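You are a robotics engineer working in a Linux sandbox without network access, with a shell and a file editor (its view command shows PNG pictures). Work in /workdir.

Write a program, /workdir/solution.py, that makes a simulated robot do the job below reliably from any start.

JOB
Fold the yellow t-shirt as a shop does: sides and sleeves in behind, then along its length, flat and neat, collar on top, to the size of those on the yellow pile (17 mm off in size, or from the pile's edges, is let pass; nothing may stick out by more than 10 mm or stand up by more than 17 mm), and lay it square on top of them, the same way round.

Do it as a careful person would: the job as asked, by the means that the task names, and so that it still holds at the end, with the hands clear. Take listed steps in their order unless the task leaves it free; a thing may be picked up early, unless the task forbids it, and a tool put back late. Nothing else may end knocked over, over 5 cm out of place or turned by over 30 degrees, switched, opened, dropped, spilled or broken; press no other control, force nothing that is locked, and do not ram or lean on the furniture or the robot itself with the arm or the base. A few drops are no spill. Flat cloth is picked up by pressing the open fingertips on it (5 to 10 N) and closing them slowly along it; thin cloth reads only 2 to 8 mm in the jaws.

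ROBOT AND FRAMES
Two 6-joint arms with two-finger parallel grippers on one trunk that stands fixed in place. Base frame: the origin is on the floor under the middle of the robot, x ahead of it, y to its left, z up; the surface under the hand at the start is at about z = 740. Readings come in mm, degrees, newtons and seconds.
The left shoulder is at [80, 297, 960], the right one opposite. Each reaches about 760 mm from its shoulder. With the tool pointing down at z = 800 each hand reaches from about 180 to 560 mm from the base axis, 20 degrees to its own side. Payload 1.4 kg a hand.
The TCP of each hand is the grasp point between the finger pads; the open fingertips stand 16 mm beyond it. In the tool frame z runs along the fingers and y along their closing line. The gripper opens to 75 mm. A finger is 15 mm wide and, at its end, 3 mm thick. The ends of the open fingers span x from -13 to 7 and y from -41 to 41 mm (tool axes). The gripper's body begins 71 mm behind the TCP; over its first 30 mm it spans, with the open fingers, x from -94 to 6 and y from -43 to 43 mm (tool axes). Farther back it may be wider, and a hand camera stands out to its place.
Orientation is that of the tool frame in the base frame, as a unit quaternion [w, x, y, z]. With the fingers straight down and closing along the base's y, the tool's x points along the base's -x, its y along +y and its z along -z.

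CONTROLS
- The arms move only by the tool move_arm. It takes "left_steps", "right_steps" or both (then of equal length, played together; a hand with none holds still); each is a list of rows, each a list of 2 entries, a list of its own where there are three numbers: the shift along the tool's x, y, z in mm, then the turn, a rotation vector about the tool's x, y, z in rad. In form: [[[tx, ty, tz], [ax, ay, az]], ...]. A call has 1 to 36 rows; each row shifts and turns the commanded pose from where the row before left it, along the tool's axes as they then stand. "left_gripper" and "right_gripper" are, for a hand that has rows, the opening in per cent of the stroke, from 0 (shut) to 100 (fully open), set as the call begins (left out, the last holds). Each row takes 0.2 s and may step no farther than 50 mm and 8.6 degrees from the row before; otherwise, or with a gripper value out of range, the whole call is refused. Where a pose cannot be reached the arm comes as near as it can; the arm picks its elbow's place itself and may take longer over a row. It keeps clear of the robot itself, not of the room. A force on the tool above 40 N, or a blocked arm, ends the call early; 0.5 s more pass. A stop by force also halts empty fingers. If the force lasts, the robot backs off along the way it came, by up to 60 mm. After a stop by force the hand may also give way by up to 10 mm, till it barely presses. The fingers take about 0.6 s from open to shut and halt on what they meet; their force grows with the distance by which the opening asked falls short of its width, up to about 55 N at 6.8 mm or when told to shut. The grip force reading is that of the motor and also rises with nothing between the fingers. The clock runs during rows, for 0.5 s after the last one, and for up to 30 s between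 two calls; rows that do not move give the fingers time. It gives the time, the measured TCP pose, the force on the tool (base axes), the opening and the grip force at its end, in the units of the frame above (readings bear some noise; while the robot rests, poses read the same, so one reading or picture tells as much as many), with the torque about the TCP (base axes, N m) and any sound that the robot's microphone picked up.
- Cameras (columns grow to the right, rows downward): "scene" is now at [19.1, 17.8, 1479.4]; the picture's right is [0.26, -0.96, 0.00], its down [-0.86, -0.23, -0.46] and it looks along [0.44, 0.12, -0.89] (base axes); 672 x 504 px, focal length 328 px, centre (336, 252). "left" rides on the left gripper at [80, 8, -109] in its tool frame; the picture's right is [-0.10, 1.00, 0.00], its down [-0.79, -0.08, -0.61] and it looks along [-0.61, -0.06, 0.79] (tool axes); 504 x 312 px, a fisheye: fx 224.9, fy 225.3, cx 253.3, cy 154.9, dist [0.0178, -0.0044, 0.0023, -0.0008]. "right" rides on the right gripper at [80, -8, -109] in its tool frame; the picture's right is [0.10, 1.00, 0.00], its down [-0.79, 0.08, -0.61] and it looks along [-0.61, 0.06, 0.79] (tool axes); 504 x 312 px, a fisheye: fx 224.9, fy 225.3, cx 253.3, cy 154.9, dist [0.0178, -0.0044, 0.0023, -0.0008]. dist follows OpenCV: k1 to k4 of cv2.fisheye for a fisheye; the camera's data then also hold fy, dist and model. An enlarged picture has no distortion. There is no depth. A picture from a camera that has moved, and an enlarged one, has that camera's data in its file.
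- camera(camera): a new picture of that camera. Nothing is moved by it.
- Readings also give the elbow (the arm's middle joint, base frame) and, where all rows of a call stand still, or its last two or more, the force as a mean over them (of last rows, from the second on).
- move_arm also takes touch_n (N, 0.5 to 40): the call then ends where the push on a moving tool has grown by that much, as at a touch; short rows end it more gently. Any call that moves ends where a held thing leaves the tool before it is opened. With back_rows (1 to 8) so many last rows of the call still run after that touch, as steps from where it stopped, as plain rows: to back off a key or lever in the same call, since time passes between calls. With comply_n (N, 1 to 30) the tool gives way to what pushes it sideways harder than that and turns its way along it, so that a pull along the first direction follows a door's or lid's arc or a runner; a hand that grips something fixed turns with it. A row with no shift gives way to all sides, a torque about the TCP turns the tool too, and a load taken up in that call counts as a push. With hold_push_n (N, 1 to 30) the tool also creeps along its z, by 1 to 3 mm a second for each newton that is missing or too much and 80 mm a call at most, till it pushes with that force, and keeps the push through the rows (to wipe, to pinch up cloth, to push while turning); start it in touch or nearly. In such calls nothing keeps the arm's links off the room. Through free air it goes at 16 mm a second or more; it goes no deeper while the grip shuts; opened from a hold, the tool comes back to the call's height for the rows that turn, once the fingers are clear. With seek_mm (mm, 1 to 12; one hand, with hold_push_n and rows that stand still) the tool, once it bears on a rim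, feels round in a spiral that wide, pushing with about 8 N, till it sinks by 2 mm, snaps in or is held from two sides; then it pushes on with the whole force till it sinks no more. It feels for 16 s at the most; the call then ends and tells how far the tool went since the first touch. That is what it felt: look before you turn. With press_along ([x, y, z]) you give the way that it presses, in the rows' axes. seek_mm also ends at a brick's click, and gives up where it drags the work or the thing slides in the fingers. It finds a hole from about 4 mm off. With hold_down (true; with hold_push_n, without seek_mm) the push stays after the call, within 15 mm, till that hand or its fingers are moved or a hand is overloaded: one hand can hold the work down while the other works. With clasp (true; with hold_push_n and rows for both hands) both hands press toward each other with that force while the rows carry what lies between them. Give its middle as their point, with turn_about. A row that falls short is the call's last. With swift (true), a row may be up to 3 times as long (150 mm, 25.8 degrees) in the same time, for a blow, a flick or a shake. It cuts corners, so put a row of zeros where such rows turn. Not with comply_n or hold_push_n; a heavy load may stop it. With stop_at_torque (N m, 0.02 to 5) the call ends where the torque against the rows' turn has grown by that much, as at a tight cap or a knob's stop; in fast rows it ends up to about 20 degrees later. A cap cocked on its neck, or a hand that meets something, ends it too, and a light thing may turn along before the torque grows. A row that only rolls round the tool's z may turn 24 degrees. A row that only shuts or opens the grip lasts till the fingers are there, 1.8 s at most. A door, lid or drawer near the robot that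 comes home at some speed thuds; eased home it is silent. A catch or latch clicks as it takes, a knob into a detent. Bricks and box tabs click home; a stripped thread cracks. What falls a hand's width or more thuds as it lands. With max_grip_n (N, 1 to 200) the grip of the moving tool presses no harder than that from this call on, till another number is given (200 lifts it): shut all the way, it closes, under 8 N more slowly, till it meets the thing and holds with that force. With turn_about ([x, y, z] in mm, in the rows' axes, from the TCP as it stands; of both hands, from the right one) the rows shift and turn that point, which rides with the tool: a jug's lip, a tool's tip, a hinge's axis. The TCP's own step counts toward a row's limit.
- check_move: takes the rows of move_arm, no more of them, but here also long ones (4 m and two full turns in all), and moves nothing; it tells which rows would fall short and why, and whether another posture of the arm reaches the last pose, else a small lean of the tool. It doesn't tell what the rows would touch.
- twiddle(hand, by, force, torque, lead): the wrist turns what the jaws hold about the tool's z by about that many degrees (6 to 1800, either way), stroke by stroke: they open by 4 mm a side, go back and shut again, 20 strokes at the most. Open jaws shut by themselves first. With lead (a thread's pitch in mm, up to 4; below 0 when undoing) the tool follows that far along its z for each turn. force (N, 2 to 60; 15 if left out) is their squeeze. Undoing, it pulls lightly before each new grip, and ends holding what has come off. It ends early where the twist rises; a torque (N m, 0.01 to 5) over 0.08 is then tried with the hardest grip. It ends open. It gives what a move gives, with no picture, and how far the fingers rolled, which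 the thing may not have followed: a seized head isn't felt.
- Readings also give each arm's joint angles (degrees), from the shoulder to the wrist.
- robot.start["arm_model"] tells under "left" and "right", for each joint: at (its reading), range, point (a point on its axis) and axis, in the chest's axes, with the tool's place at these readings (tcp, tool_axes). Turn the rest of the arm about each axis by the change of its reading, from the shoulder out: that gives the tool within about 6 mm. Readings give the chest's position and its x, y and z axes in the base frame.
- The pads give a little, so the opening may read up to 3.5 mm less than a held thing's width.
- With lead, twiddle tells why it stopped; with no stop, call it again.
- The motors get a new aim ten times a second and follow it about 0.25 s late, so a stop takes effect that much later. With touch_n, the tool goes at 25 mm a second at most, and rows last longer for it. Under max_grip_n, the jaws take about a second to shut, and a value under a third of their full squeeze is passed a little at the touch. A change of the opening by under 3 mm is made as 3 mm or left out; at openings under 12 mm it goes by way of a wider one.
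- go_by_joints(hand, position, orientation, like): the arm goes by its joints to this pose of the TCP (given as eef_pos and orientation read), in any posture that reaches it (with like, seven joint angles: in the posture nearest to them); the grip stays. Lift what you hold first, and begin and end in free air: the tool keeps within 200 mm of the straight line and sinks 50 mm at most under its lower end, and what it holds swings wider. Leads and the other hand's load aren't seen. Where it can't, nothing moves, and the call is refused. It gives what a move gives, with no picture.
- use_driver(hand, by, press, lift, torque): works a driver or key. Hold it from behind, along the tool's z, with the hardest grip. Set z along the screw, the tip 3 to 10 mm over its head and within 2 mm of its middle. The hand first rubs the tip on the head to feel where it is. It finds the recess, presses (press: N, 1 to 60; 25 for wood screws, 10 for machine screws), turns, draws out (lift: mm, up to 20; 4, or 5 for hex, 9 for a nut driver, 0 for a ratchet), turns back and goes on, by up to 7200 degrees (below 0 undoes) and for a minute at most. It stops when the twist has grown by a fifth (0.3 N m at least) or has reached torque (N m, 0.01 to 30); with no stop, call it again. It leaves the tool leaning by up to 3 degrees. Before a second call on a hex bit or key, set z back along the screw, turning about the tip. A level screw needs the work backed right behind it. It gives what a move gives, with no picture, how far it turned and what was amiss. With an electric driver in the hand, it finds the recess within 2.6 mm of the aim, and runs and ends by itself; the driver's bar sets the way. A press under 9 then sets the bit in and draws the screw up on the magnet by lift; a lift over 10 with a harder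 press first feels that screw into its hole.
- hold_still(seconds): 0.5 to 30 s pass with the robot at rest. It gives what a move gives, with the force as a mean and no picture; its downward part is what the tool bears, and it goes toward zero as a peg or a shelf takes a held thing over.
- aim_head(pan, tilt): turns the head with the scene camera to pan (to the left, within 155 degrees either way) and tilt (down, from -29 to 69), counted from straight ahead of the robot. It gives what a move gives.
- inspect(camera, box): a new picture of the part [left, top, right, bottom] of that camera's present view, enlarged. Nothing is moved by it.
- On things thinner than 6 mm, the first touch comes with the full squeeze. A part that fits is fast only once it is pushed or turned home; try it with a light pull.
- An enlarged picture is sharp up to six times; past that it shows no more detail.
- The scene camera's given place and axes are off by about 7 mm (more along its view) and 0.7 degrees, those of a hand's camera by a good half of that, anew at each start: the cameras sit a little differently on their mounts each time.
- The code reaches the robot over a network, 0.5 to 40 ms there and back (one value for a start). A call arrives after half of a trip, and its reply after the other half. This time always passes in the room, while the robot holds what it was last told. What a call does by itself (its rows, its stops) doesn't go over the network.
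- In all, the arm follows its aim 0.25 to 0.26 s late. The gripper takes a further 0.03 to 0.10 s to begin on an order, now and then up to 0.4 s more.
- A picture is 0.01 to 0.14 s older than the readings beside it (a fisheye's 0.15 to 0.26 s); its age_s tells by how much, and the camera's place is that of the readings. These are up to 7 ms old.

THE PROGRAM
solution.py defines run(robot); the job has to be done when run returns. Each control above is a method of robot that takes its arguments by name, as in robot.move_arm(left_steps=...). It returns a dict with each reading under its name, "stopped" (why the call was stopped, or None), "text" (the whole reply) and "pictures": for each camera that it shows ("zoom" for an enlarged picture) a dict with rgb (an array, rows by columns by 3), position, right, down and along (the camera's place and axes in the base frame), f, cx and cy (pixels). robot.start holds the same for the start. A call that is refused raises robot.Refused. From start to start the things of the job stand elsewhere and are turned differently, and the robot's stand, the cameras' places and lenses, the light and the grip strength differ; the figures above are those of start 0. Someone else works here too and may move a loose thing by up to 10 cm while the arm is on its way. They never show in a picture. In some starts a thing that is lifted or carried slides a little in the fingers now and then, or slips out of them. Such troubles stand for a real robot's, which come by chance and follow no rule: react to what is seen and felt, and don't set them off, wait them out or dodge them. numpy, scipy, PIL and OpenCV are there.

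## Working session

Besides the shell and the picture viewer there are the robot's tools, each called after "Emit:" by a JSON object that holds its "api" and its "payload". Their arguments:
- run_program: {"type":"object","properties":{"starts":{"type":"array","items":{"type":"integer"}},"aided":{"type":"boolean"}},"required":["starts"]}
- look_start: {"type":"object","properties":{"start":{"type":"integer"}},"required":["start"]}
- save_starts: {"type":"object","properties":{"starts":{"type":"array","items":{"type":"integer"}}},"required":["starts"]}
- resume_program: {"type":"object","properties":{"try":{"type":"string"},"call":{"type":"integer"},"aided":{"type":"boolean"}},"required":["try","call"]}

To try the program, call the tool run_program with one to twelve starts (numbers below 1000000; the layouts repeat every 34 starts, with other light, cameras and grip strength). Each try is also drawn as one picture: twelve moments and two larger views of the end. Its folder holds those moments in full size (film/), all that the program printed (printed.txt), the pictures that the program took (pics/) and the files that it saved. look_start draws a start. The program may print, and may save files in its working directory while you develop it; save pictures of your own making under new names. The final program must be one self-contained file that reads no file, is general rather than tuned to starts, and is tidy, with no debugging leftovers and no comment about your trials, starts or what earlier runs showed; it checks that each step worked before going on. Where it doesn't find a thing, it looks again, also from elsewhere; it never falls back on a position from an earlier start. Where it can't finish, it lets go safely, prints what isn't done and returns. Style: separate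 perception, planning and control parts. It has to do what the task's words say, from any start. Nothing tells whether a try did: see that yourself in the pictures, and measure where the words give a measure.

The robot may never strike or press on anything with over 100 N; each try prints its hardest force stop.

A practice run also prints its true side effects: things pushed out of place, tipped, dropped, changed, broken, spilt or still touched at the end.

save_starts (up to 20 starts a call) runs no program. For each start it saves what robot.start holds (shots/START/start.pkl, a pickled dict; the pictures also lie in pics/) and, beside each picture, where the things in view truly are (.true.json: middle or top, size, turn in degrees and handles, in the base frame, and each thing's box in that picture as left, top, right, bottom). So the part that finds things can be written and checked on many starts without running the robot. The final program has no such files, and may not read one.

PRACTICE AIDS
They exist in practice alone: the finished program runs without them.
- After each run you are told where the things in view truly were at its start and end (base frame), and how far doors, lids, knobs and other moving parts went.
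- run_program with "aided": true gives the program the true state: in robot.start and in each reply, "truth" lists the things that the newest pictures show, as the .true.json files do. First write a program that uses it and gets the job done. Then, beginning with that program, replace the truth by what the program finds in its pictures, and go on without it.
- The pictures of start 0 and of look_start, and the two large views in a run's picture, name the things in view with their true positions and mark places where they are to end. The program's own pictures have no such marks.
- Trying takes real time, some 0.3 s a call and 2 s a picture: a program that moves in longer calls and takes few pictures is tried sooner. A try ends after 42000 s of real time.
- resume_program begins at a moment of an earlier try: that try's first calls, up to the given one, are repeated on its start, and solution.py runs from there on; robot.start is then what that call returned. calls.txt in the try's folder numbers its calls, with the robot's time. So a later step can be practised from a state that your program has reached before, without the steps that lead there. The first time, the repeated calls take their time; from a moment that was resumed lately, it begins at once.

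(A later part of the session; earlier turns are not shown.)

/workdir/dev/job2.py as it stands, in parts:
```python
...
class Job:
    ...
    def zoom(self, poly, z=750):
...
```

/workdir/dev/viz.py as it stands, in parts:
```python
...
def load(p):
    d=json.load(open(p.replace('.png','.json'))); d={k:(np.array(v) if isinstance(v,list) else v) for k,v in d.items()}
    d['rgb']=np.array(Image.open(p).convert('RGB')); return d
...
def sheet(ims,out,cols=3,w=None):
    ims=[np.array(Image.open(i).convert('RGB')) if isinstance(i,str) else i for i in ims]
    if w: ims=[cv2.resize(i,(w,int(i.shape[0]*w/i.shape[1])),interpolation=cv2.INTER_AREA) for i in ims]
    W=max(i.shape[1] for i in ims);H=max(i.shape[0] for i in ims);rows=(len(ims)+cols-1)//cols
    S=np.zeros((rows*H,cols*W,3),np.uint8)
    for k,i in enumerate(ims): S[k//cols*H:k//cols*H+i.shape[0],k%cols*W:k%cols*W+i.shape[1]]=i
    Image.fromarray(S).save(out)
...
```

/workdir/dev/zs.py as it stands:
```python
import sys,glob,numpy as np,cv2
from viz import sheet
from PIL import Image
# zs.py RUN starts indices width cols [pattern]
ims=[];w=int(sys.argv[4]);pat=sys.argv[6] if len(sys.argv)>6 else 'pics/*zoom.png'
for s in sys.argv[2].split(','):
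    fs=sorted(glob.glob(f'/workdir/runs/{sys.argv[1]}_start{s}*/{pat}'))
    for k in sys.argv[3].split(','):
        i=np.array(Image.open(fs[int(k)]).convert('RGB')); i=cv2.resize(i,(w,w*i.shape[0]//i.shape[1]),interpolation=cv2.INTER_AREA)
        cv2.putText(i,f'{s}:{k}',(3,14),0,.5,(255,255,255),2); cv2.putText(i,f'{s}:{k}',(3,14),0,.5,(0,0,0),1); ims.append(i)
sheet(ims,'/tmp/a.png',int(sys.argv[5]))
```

View /tmp/b.png

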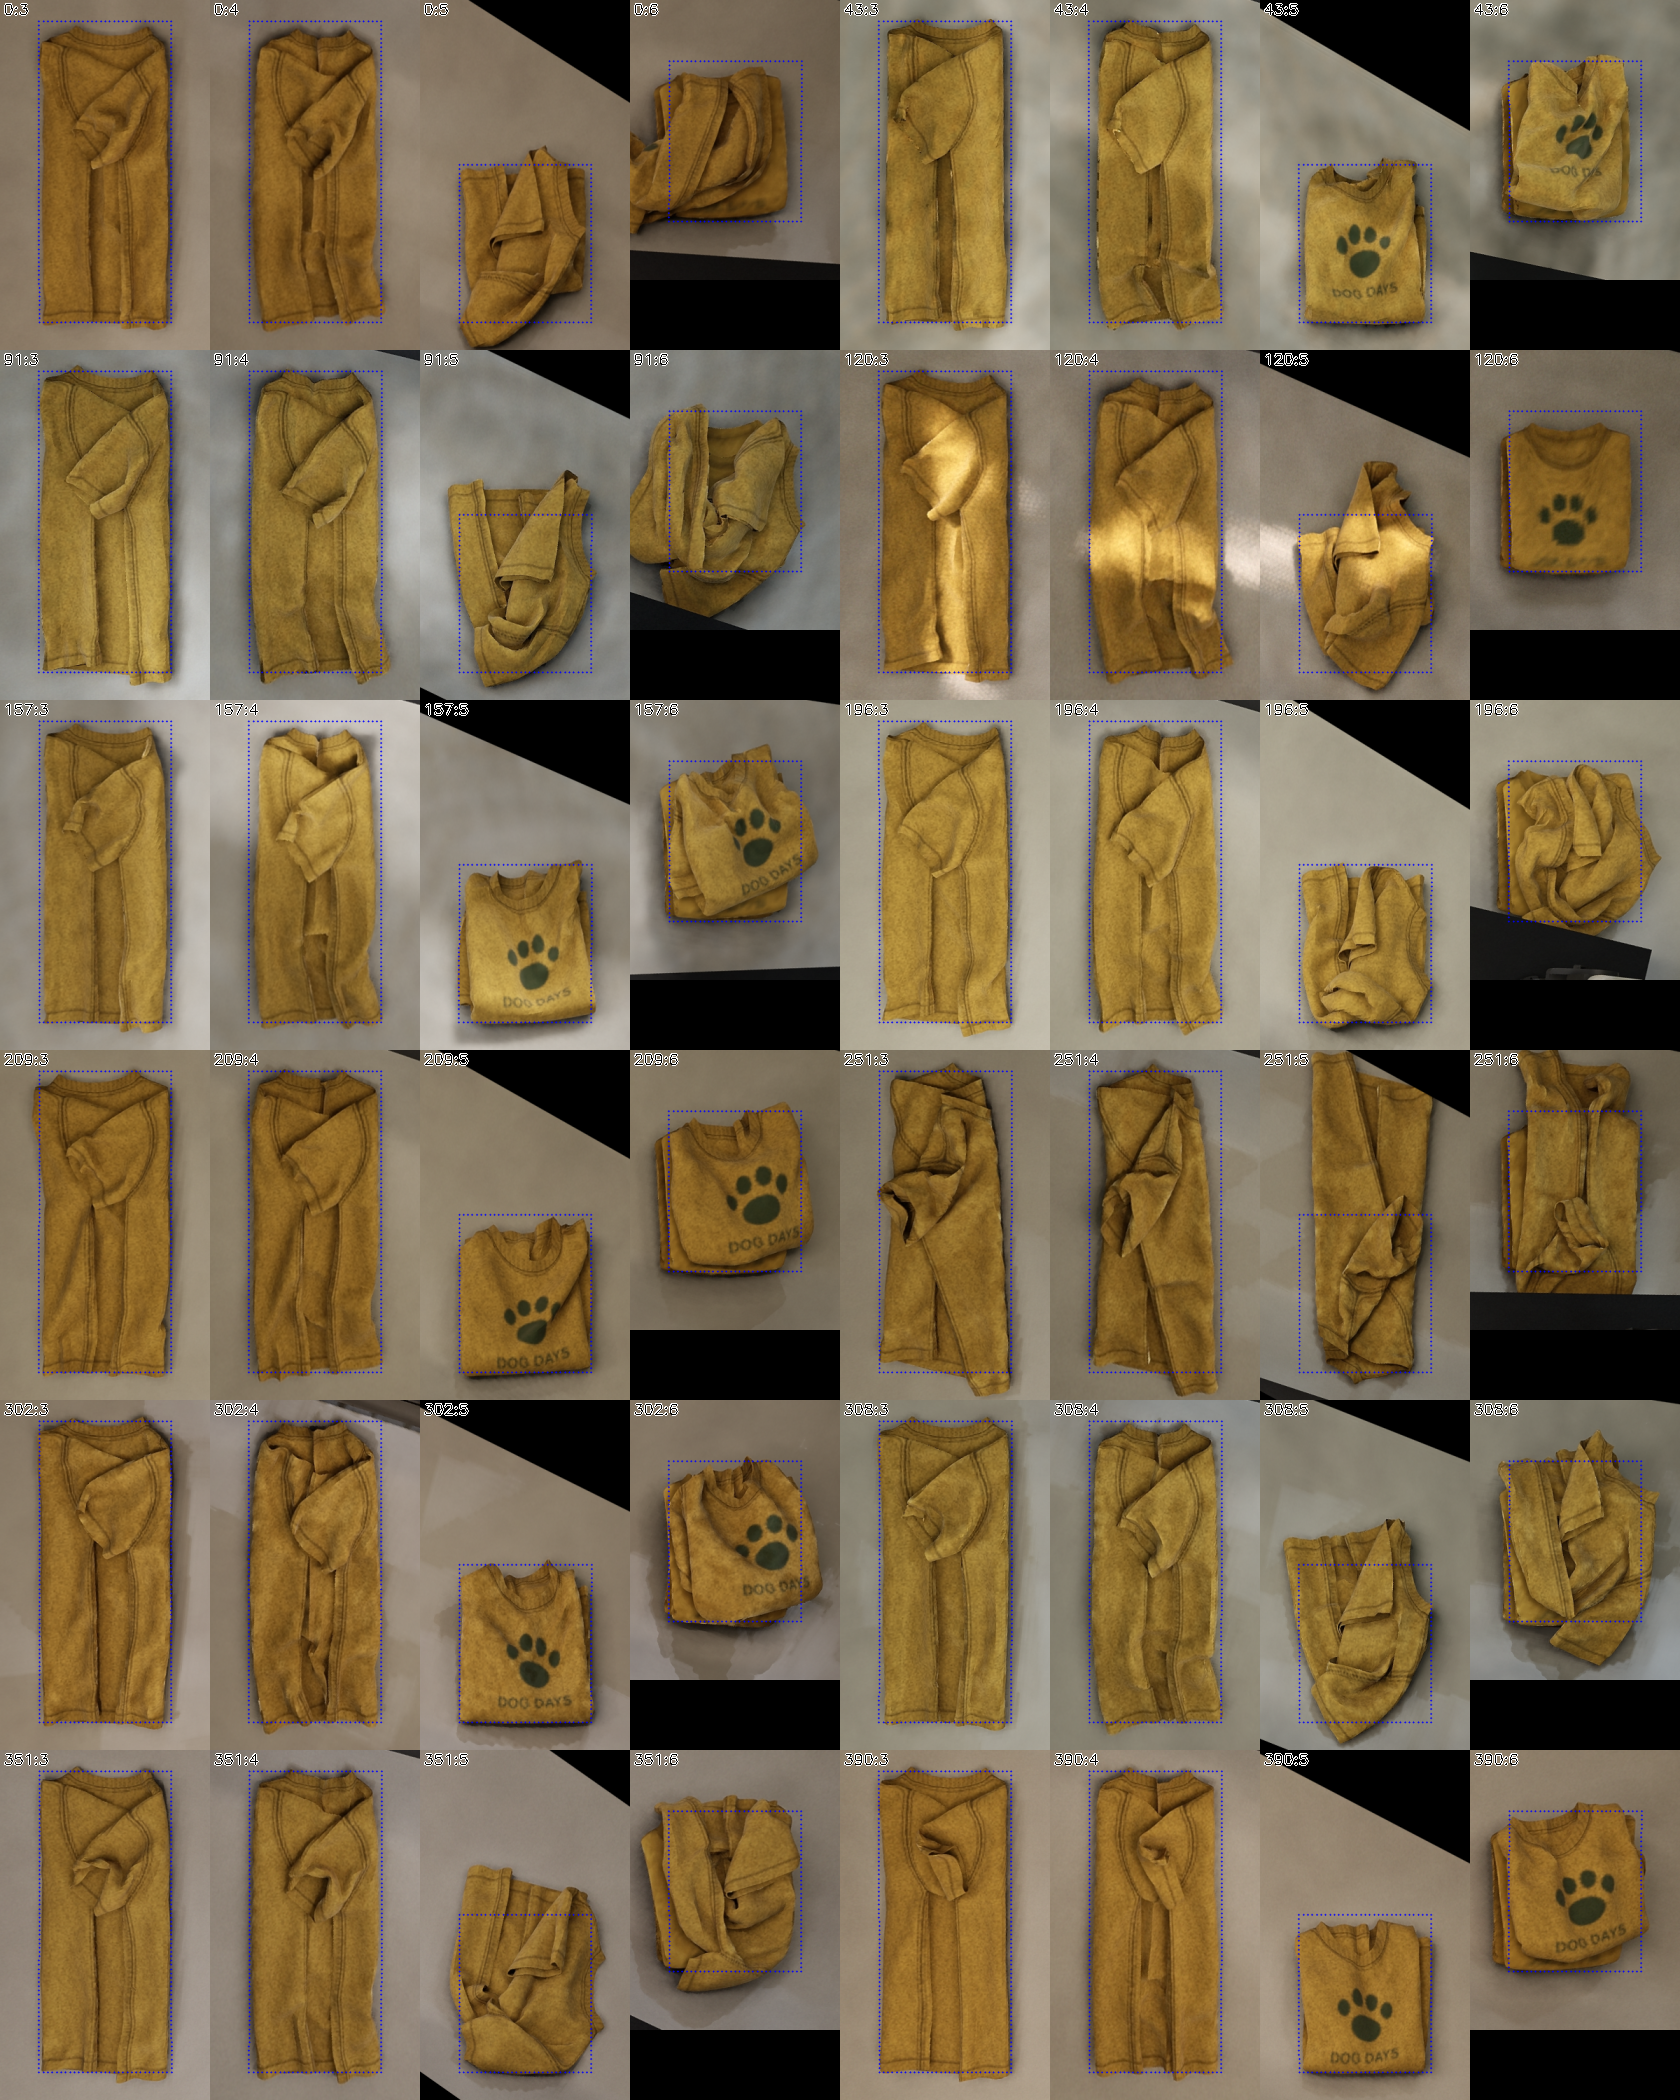

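```bash
cd /workdir/runs; grep -h VARIANT 018_start{43,157,209,302,390}/log.txt; sed -n '/^4:/,$p' 018_start43/log.txt | grep -vE "SLAB|TRUTH" | cut -c1-200 | head -32; sed -n '/^5:/,$p' 018_start390/log.txt | cut -c1-220; cat ../dev/t28.py; cat ../dev/fake.py
```

```text
VARIANT high2 50 high3 72 land 20 pitch 0 below 48 scoop 18
VARIANT high2 50 high3 48 land 70 pitch 0 below 62 scoop 18
VARIANT high2 32 high3 48 land 20 pitch 25 below 48 scoop 8
VARIANT high2 70 high3 48 land 45 pitch 25 below 48 scoop 18
VARIANT high2 70 high3 72 land 70 pitch 25 below 62 scoop 8
4: at [663.  133.4] -163.4 shift [  4.  -11.6] 4.6 left [71. 79. 81. 82. 82. 81. 81. 79. 81. 74.] right [-95. -89. -78. -81. -81. -80. -80. -81. -81. -79.] end 427 [ 72. 414. 420. 414. 413. 417. 422. 
  left sees: change [-4.  -0.9 -5.2] [ 2.1  2.1 -0. ] share 0.79 n 476 surprise 22
  right sees: change [-6.7 -2.3 -4.6] [-1.2  0.5  0.2] share 0.55 n 249 surprise 7
  hard goal miss 54 gap 33 l [255.  79. 731.] q [ 46.  22. 142.  -5.  75. -42.] r [294. -41. 729.] q [ 40.  30. 126.   9.  69. -46.]
[press] t=122.0 real=2112 gap=27
    l tip=[262.3  73.3 740.5] e=[ 7.6 -5.2  9.7] h/l/t=-89/27/4 F=[-3.2  3.8 11.1] o=44.6
    r tip=[300.  -30.5 739.1] e=[ 6.5 10.9 10. ] h/l/t=89/27/3 F=[-4.  -2.9  8.5] o=43.4
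  landed {'left': (array([13.9, -8.5, -1.5]), 0.0), 'right': (array([16.2, 14.5, -3.1]), 4.1)}
  MISSED ['left']
  hard goal miss 22 gap 32 l [255.  79. 742.] q [ 44.  19. 145.  -9.  72. -36.]
  STOP stopped in row 4 (left hand): the held thing left the tool; the commanded pose is now the measured one
  hard goal miss 58 gap 29 l [255.  79. 729.] q [ 46.  23. 142.  -6.  76. -34.]
[press] t=128.7 real=2431 gap=21
    l tip=[261.5  71.1 739.6] e=[ 6.8 -7.4 10.8] h/l/t=-82/27/2 F=[-3.4  4.8 11.2] o=54.2
  landed {'left': (array([ 18.2, -10.1,  -1.5]), 4.3)}
  corners {'left': (417.0, -64.0), 'right': (414.0, 62.0)} got {'left': array([392.5, -49.2]), 'right': array([382.9,  52.1])}
  hard goal miss 88 gap 38 l [254.  79. 749.] q [ 46.  16. 146.  -8.  76. -36.] r [293. -42. 750.] q [ 36.  25. 131.   8.  61. -59.]
[towed] t=134.6 real=2764 gap=47
    l tip=[215.2  68.3 925.5] e=[ 2.8 -1.8  0.5] h/l/t=-73/31/0 F=[ 1.1  0.  -2.1] o=4.1
    r tip=[254.  -62.  934.7] e=[ 0.4 -4.6  9.7] h/l/t=107/32/-2 F=[ 1.7  0.3 -0.7] o=3.8
  hem at 17.0 sides [np.float64(92.0), np.float64(-17.0)]
[laid] t=138.5 real=2983 gap=41
    l tip=[448.9 138.7 810.4] e=[ 1.9 -1.4 -1.6] h/l/t=-74/29/0 F=[-2.8 -0.6 -0.2] o=4.3
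    r tip=[486.5  16.7 827.1] e=[-1.7  4.3 15.1] h/l/t=108/31/-1 F=[-6.5 -2.6 -1.2] o=3.8
5: at [333.1  22.2] 20.4 shift [ 31.  -12.4] 3.8 left [85. 85. 84. 84. 85. 86. 86. 84. 84.] right [-84. -84. -85. -84. -85. -86. -86. -83. -70.] end 231 [141. 228. 231. 231. 220. 203. 202. 208. 223. 2
PILE [ 350.6 -291.8] 10.9 share 1.00
  left sees: change [5.7 0.1 6.3] [-0.1 -1.3 -0.1] share 0.71 n 304 surprise 6
  right sees: change [ 3.3 -2.   2.4] [-0.1 -0.6 -0. ] share 0.55 n 250 surprise 2
[press] t=159.7 real=3151 gap=29
    l tip=[476.9 153.2 747.5] e=[-3.   0.7 17.3] h/l/t=21/12/-9 F=[-3.4  2.4 15.2] o=49.2
    r tip=[531.8  44.7 753.1] e=[11.8 18.9 25.1] h/l/t=23/19/12 F=[0.1 0.2 0.3] o=49.9
  hard goal miss 33 gap 31 l [486. 136. 730.] q [11. 79. 36. 74. 69. 40.] r [514.  43. 728.] q [34. 55. 86.  0. 86. 12.]
5: at [326.9  24.5] 17.6 shift [  8.  -10.7] -0.4 left [88. 89. 89. 87. 87. 90. 90. 93. 98.] right [-85. -85. -88. -90. -90. -91. -93. -93. -93.] end 214 [192. 205. 209. 213. 211. 211. 207. 210. 207. 209.]
  TRUTH top 782 own [[517, 108, 756], [524, 46, 749], [425, 119, 769], [397, 113, 760]] neck [524, 98, 752] corners [[310, 112, 750], [357, -54, 759], [540, -9, 751], [486, 173, 759]]
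PILE [ 478.4 -479.5] 14.6 share 1.00
  push 1 42 10 stance -1 11 from [ 478.4 -479.5] 14.6 to 469-439j 10.8
  deeper ['right']
[press] t=150.7 real=2378 gap=532
    r tip=[ 504.9 -603.4  736.4] e=[ 9.8 -6.3 12.6] h/l/t=-76/1/14 F=[ 3.5 -5.2 10.1] o=43.9
  right touch: off -8.4 sd 2.7
[pushed] t=152.9 real=2383 gap=532
    r tip=[ 474.1 -540.5  743.9] e=[-4.1 -1.8 -7.8] h/l/t=-80/-16/10 F=[ 0.2 -1.8  0.1] o=44.2
  TRUTH top 782 own [[517, 108, 756], [524, 46, 749], [425, 119, 769], [397, 113, 760]] neck [524, 98, 752] corners [[310, 112, 750], [357, -54, 759], [540, -9, 751], [486, 173, 759]]
PILE [ 470.3 -442. ] 11.8 share 1.00
  push 1 160 -10 stance -1 11 from [ 470.3 -442. ] 11.8 to 419-291j 26.1
  deeper ['right']
[press] t=166.0 real=2416 gap=531
    r tip=[ 503.3 -556.4  739.2] e=[ 1.   1.4 11.6] h/l/t=-79/-7/12 F=[-5.7  2.4  9.8] o=44.2
  right touch: off -5.6 sd 1.9
[pushed] t=171.3 real=2431 gap=527
    r tip=[ 470.5 -376.3  746.7] e=[-1.   0.2 -5. ] h/l/t=-65/-27/11 F=[ 4.  -2.7 -0.8] o=44.2
  TRUTH top 782 own [[517, 108, 756], [524, 46, 749], [425, 119, 769], [397, 113, 760]] neck [524, 98, 752] corners [[310, 112, 750], [357, -54, 759], [540, -9, 751], [486, 173, 759]]
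PILE [ 423.6 -296.7] 26.3 share 1.00
  left sees: change [5.  4.5 5.4] [-0.1 -1.   0.4] share 0.78 n 413 surprise 8
  right sees: change [1.2 1.4 0.6] [-0.4 -0.5  0.2] share 0.65 n 335 surprise 2
[press] t=186.7 real=2510 gap=55
    l tip=[441.  148.6 747.3] e=[-5.4 -2.  16.5] h/l/t=18/11/-10 F=[-1.8  2.7 15.3] o=50.5
    r tip=[493.3  -9.4 745.6] e=[-0.3  0.3 17. ] h/l/t=17/12/10 F=[ 1.3  0.5 13.8] o=50.2
[shut] t=188.6 real=2632 gap=27
    l tip=[457.  130.2 750.1] e=[  8.2 -12.7  19.3] h/l/t=18/12/-13 F=[-2.   1.1  9.4] o=4.3
    r tip=[495.2   3.1 746.1] e=[ 4.   5.1 17.4] h/l/t=17/13/11 F=[-3.  -3.   7.7] o=5.6
  got {'left': array([155.9,  61.4]), 'right': array([153.8, -71.3])} edges {'left': 94.0, 'right': -92.0} at 152.0
[hung] t=191.7 real=2805 gap=53
    l tip=[367.1 109.6 956.8] e=[ 4.  -2.   6.8] h/l/t=18/38/-22 F=[ 0.2  0.8 -1.2] o=4.0
    r tip=[409.8 -23.4 955.8] e=[3.7 0.4 5.8] h/l/t=17/38/21 F=[ 0.1 -0.4 -2.1] o=5.3
  TRUTH top 993 own [[515, -10, 836], [464, -13, 944], [439, 28, 835], [404, 101, 849]] neck [440, 75, 961] corners [[325, 96, 928], [321, -79, 876], [506, -28, 826], [426, 122, 989]]
  SLAB [426, -295, 771] 26 tilt 0
  SLAB [435, -293, 750] 21 tilt 0
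[over] t=195.6 real=3014 gap=63
    l tip=[ 359.7 -251.9  950. ] e=[ 1.2 -3.4  0. ] h/l/t=16/40/-32 F=[0.3 1.4 1.2] o=4.0
    r tip=[ 416.5 -376.1  946.2] e=[-5.  -0.3 -3.8] h/l/t=26/36/20 F=[-1.9  2.7 -1.4] o=5.3
  TRUTH top 982 own [[527, -287, 783], [478, -358, 940], [449, -315, 833], [390, -245, 834]] neck [440, -277, 945] corners [[320, -273, 911], [354, -449, 872], [527, -287, 783], [379, -223, 968]]
  SLAB [426, -295, 771] 26 tilt 0
  SLAB [435, -293, 750] 21 tilt 0
  TRUTH top 921 own [[528, -287, 784], [509, -347, 873], [447, -328, 794], [389, -249, 793]] neck [468, -259, 875] corners [[306, -283, 806], [393, -437, 814], [528, -287, 784], [409, -203, 895]]
  SLAB [426, -295, 771] 26 tilt 0
  SLAB [435, -293, 750] 21 tilt 0
  TRUTH top 824 own [[533, -289, 783], [528, -314, 786], [447, -328, 785], [399, -247, 789]] neck [510, -237, 783] corners [[320, -270, 794], [406, -420, 797], [557, -313, 802], [460, -183, 804]]
  SLAB [426, -295, 771] 26 tilt 0
  SLAB [435, -293, 750] 21 tilt 0
[laid] t=199.5 real=3279 gap=69
    l tip=[ 431.6 -217.   796.1] e=[-0.4 -4.8  5.1] h/l/t=24/18/-26 F=[-4.1  6.9  4.6] o=4.0
    r tip=[ 492.8 -336.1  792. ] e=[-2.2  3.3  1. ] h/l/t=25/12/21 F=[-3.5 -0.6  5.2] o=5.3
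  TRUTH top 832 own [[529, -274, 783], [525, -297, 786], [446, -317, 786], [391, -238, 790]] neck [504, -221, 783] corners [[314, -268, 793], [412, -410, 796], [555, -293, 802], [449, -161, 795]]
  push 3 192 10 stance 1 0 from [ 423.6 -296.7] 26.3 to 482-479j 9.2
[press] t=220.5 real=3650 gap=385
    r tip=[ 375.7 -182.3  741. ] e=[-2.7  0.6 10.7] h/l/t=-63/26/-0 F=[-2.2 -0.8 13.2] o=59.1
  right touch: off 1.0 sd 1.9
[pushed] t=225.7 real=3879 gap=520
    r tip=[ 472.  -370.6  745.3] e=[-3.9  7.9 -1.7] h/l/t=-80/24/-1 F=[-4.2  1.2  1.3] o=59.4
  TRUTH top 831 own [[589, -498, 783], [578, -519, 786], [496, -511, 786], [472, -419, 790]] neck [585, -440, 783] corners [[389, -421, 793], [433, -587, 796], [607, -525, 802], [550, -367, 794]]
[end] t=230.9 real=3909 gap=474
    l tip=[150.  542.  999.1] e=[-0.   2.  -0.9] h/l/t=71/10/0 F=[-0.5 -1.4 -1.3] o=61.7
    r tip=[  90.4 -538.1  996.9] e=[ 0.4  1.9 -3.1] h/l/t=-83/9/-0 F=[ 0.1 -2.5  1.2] o=59.4
import pickle,sys
exec(open('/workdir/solution.py').read())
st=pickle.load(open('../shots/0/start.pkl','rb')); C={h:Chain(st,h) for h in HANDS}; SIDE={"left":1,"right":-1}
def show(tag,goals):
    q,miss,gap=solve_both(C,goals,{})
    s=f"{tag}: miss {miss:.0f} gap {gap:.0f}"
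    for h in HANDS:
        g=C[h].goal(q[h],goals[h].heading); s+=f" | {goals[h].tip.round()} hlt {g.heading:.0f} {g.lean:.0f} {g.tilt:.0f} q3 {np.degrees(q[h][2]):.0f} q6 {np.degrees(q[h][5]):.0f}"
    print(s)
if __name__=='__main__':
  for ang,cx,cy in ((-180,290,30),(-172,290,20),(-172,270,20),(-165,285,10)):
    S=Frame(np.array([cx,cy])-430*direction(ang),ang); print(ang,cx,cy,S.origin)
    for ul,vl,ur,vr in ((140,0,385,0),(140,-45,385,45),(110,-45,370,45)):
        show(f' slide {ul} {vl}',{'left':Goal(above(S.at(ul,vl),4),ang+150,15,slack=.4),'right':Goal(above(S.at(ur,vr),4),ang+230,10,slack=.4)})
    for ll,lr in ((25,25),(32,25)):
      for u,z in ((405,2),(190,60),(510,185)):
        if u>500: u=(S.origin[0]-215)/-S.u[0]
        show(f' grip {ll} {u:.0f}',{h:Goal(above(S.at(u,-SIDE[h]*70),z),wrap(ang+90*SIDE[h]),{'left':ll,'right':lr}[h],SIDE[h]*7,slack=.02,floor=776 if h=='right' else 740) for h in HANDS})
  print('carry')
  for c,a in (((430,30),0),((430,30),10),((367,-370),20),((395,-349),0),((365,-348),-20),((452,-307),-12),((370,-378),6),((309,-401),-27),((422,-376),16),((317,-292),30),((275,-351),3)):
    Q=Frame(c,a)
    for t in (20,40):
        show(f' {c} {a} d {np.linalg.norm(Q.at(0,70)-(60,300)):.0f} t{t}',{h:Goal(above(Q.at(0,SIDE[h]*68),58 if c[1]<0 else 5),a,12,-SIDE[h]*t,slack=.3,floor=776 if c[1]<0 else 740) for h in HANDS})
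"""dry run: perfect arms, still pictures"""
import sys,os,pickle,json,numpy as np
os.makedirs('/tmp/fake_start'+sys.argv[1],exist_ok=True); os.chdir('/tmp/fake_start'+sys.argv[1]); open('log.txt','w')
exec(open('/workdir/solution.py').read())
s=int(sys.argv[1])%34
class R:
    class Refused(Exception): pass
    def __init__(self):
        self.start=pickle.load(open(f'/workdir/shots/{s}/start.pkl','rb')); self.r=dict(self.start); self.r['stopped']=None
        self.r['truth']=json.load(open(f'/workdir/shots/{s}/pics/000_scene.true.json'))['things']
        self.C={h:Chain(self.start,h) for h in HANDS}; self.q={h:self.C[h].zero.copy() for h in HANDS}; self.cmd={h:(self.C[h].tcp,self.C[h].tool) for h in HANDS}
    def aim_head(self,**k): return self.r
    def hold_still(self,**k): return self.r
    def camera(self,camera): return self.r
    def inspect(self,camera,box): return dict(self.r,pictures={'zoom':self.r['pictures']['scene']})
    def move_arm(self,**k):
        self.n=getattr(self,"n",0)+1
        for h in HANDS:
            if h+'_steps' not in k: continue
            assert len(k[h+'_steps'])<=36
            for sh,tu in k[h+'_steps']:
                assert np.linalg.norm(sh)<=50 and np.linalg.norm(tu)<=.15
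                p,T=self.cmd[h]; self.cmd[h]=p,T=p+T@sh,T@Rot.from_rotvec(tu).as_matrix()
                for _ in range(4):
                    a,A,pts,ax=self.C[h].forward(self.q[h]); Jm=np.vstack([cross(ax,a-pts).T,ax.T*100])
                    self.q[h]=self.q[h]+np.linalg.solve(Jm.T@Jm+np.eye(6),Jm.T@np.r_[p-a,100*Rot.from_matrix(T@A.T).as_rotvec()])
            a,A,_,_=self.C[h].forward(self.q[h]); d=np.degrees(self.q[h])
            self.r[h+'_joint angles']=[d[0],d[1],0,*d[2:]]; self.r[h+'_eef_pos']=a; x=Rot.from_matrix(A).as_quat(); self.r[h+'_orientation']=[x[3],*x[:3]]
            if h+'_gripper' in k: self.r[h+'_opening']=max(k[h+'_gripper']*.75,2.5)
            n=len(k[h+'_steps'])
        self.r['t']+=n*.2+.5
        return dict(self.r)
FRICTION=FRICTION*0
Arm.learn_place=lambda *a,**k:True; Arm.learn_fingers=lambda *a,**k:None

_n=[0]; _S=Shape
class Shape:
    share=1.;strain=0.
    def __init__(self,edge,frame,outline): self.frame=frame
    def at(self,u,v): return self.frame.at(u,v)
def side_edge(view,mask,frame,side,r): u=np.arange(*r,dtype=float); return u,np.full(len(u),90.*side)
def square_up(view,mask,frame,length): _n[0]=length; return frame
def end_edge(view,mask,frame,end,r): v=np.arange(*r,dtype=float); return v,np.full(len(v),float(_n[0]) if end>0 else 0.)
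def fit_box(view,mask,frame): return frame,229,189
View.blob=lambda self,near,z=None: self.grid.fill(near)>0
_r=R(); _t=_r.r['truth']; _Q=[centred(_t[1]['centre'][:2],_t[1]['yaw']+90,229) if len(_t)>1 else centred((409,-442),-17,229)]
find_pile=lambda view,other:(_Q[0],1.0)
_push=Job.push
def _p(self,Q,*a): _Q[0]=_push(self,Q,*a); return _Q[0]
Job.push=_p
Job6.press=lambda self,goals,*a,**k: self.m.glide([goals])
os.environ["FAKE"]="1"
run(_r); print('t',_r.r['t'])
```

```bash
cd /workdir/dev; ls ../runs/018_start390/pics/*zoom.png | wc -l; python zs.py 018 390,209 -7,-6,-5,-4,-3,-2,-1 440 4; cp /tmp/a.png /tmp/b.png;  python zs.py 021 0,336,376 0 600 3 'pics/*_zoom.png'; python - <<'E'
from viz import sheet
from PIL import Image; import numpy as np,glob,json
ims=[]
for s in (0,336,376):
    for f in sorted(glob.glob(f'/workdir/runs/021_start{s}/pics/*zoom.png')):
        j=json.load(open(f[:-4]+'.json'))
        if j['position'][2]<1200: ims.append(np.array(Image.open(f).convert('RGB')))
sheet(ims,'/tmp/a.png',3)
E
```

```text
18
```

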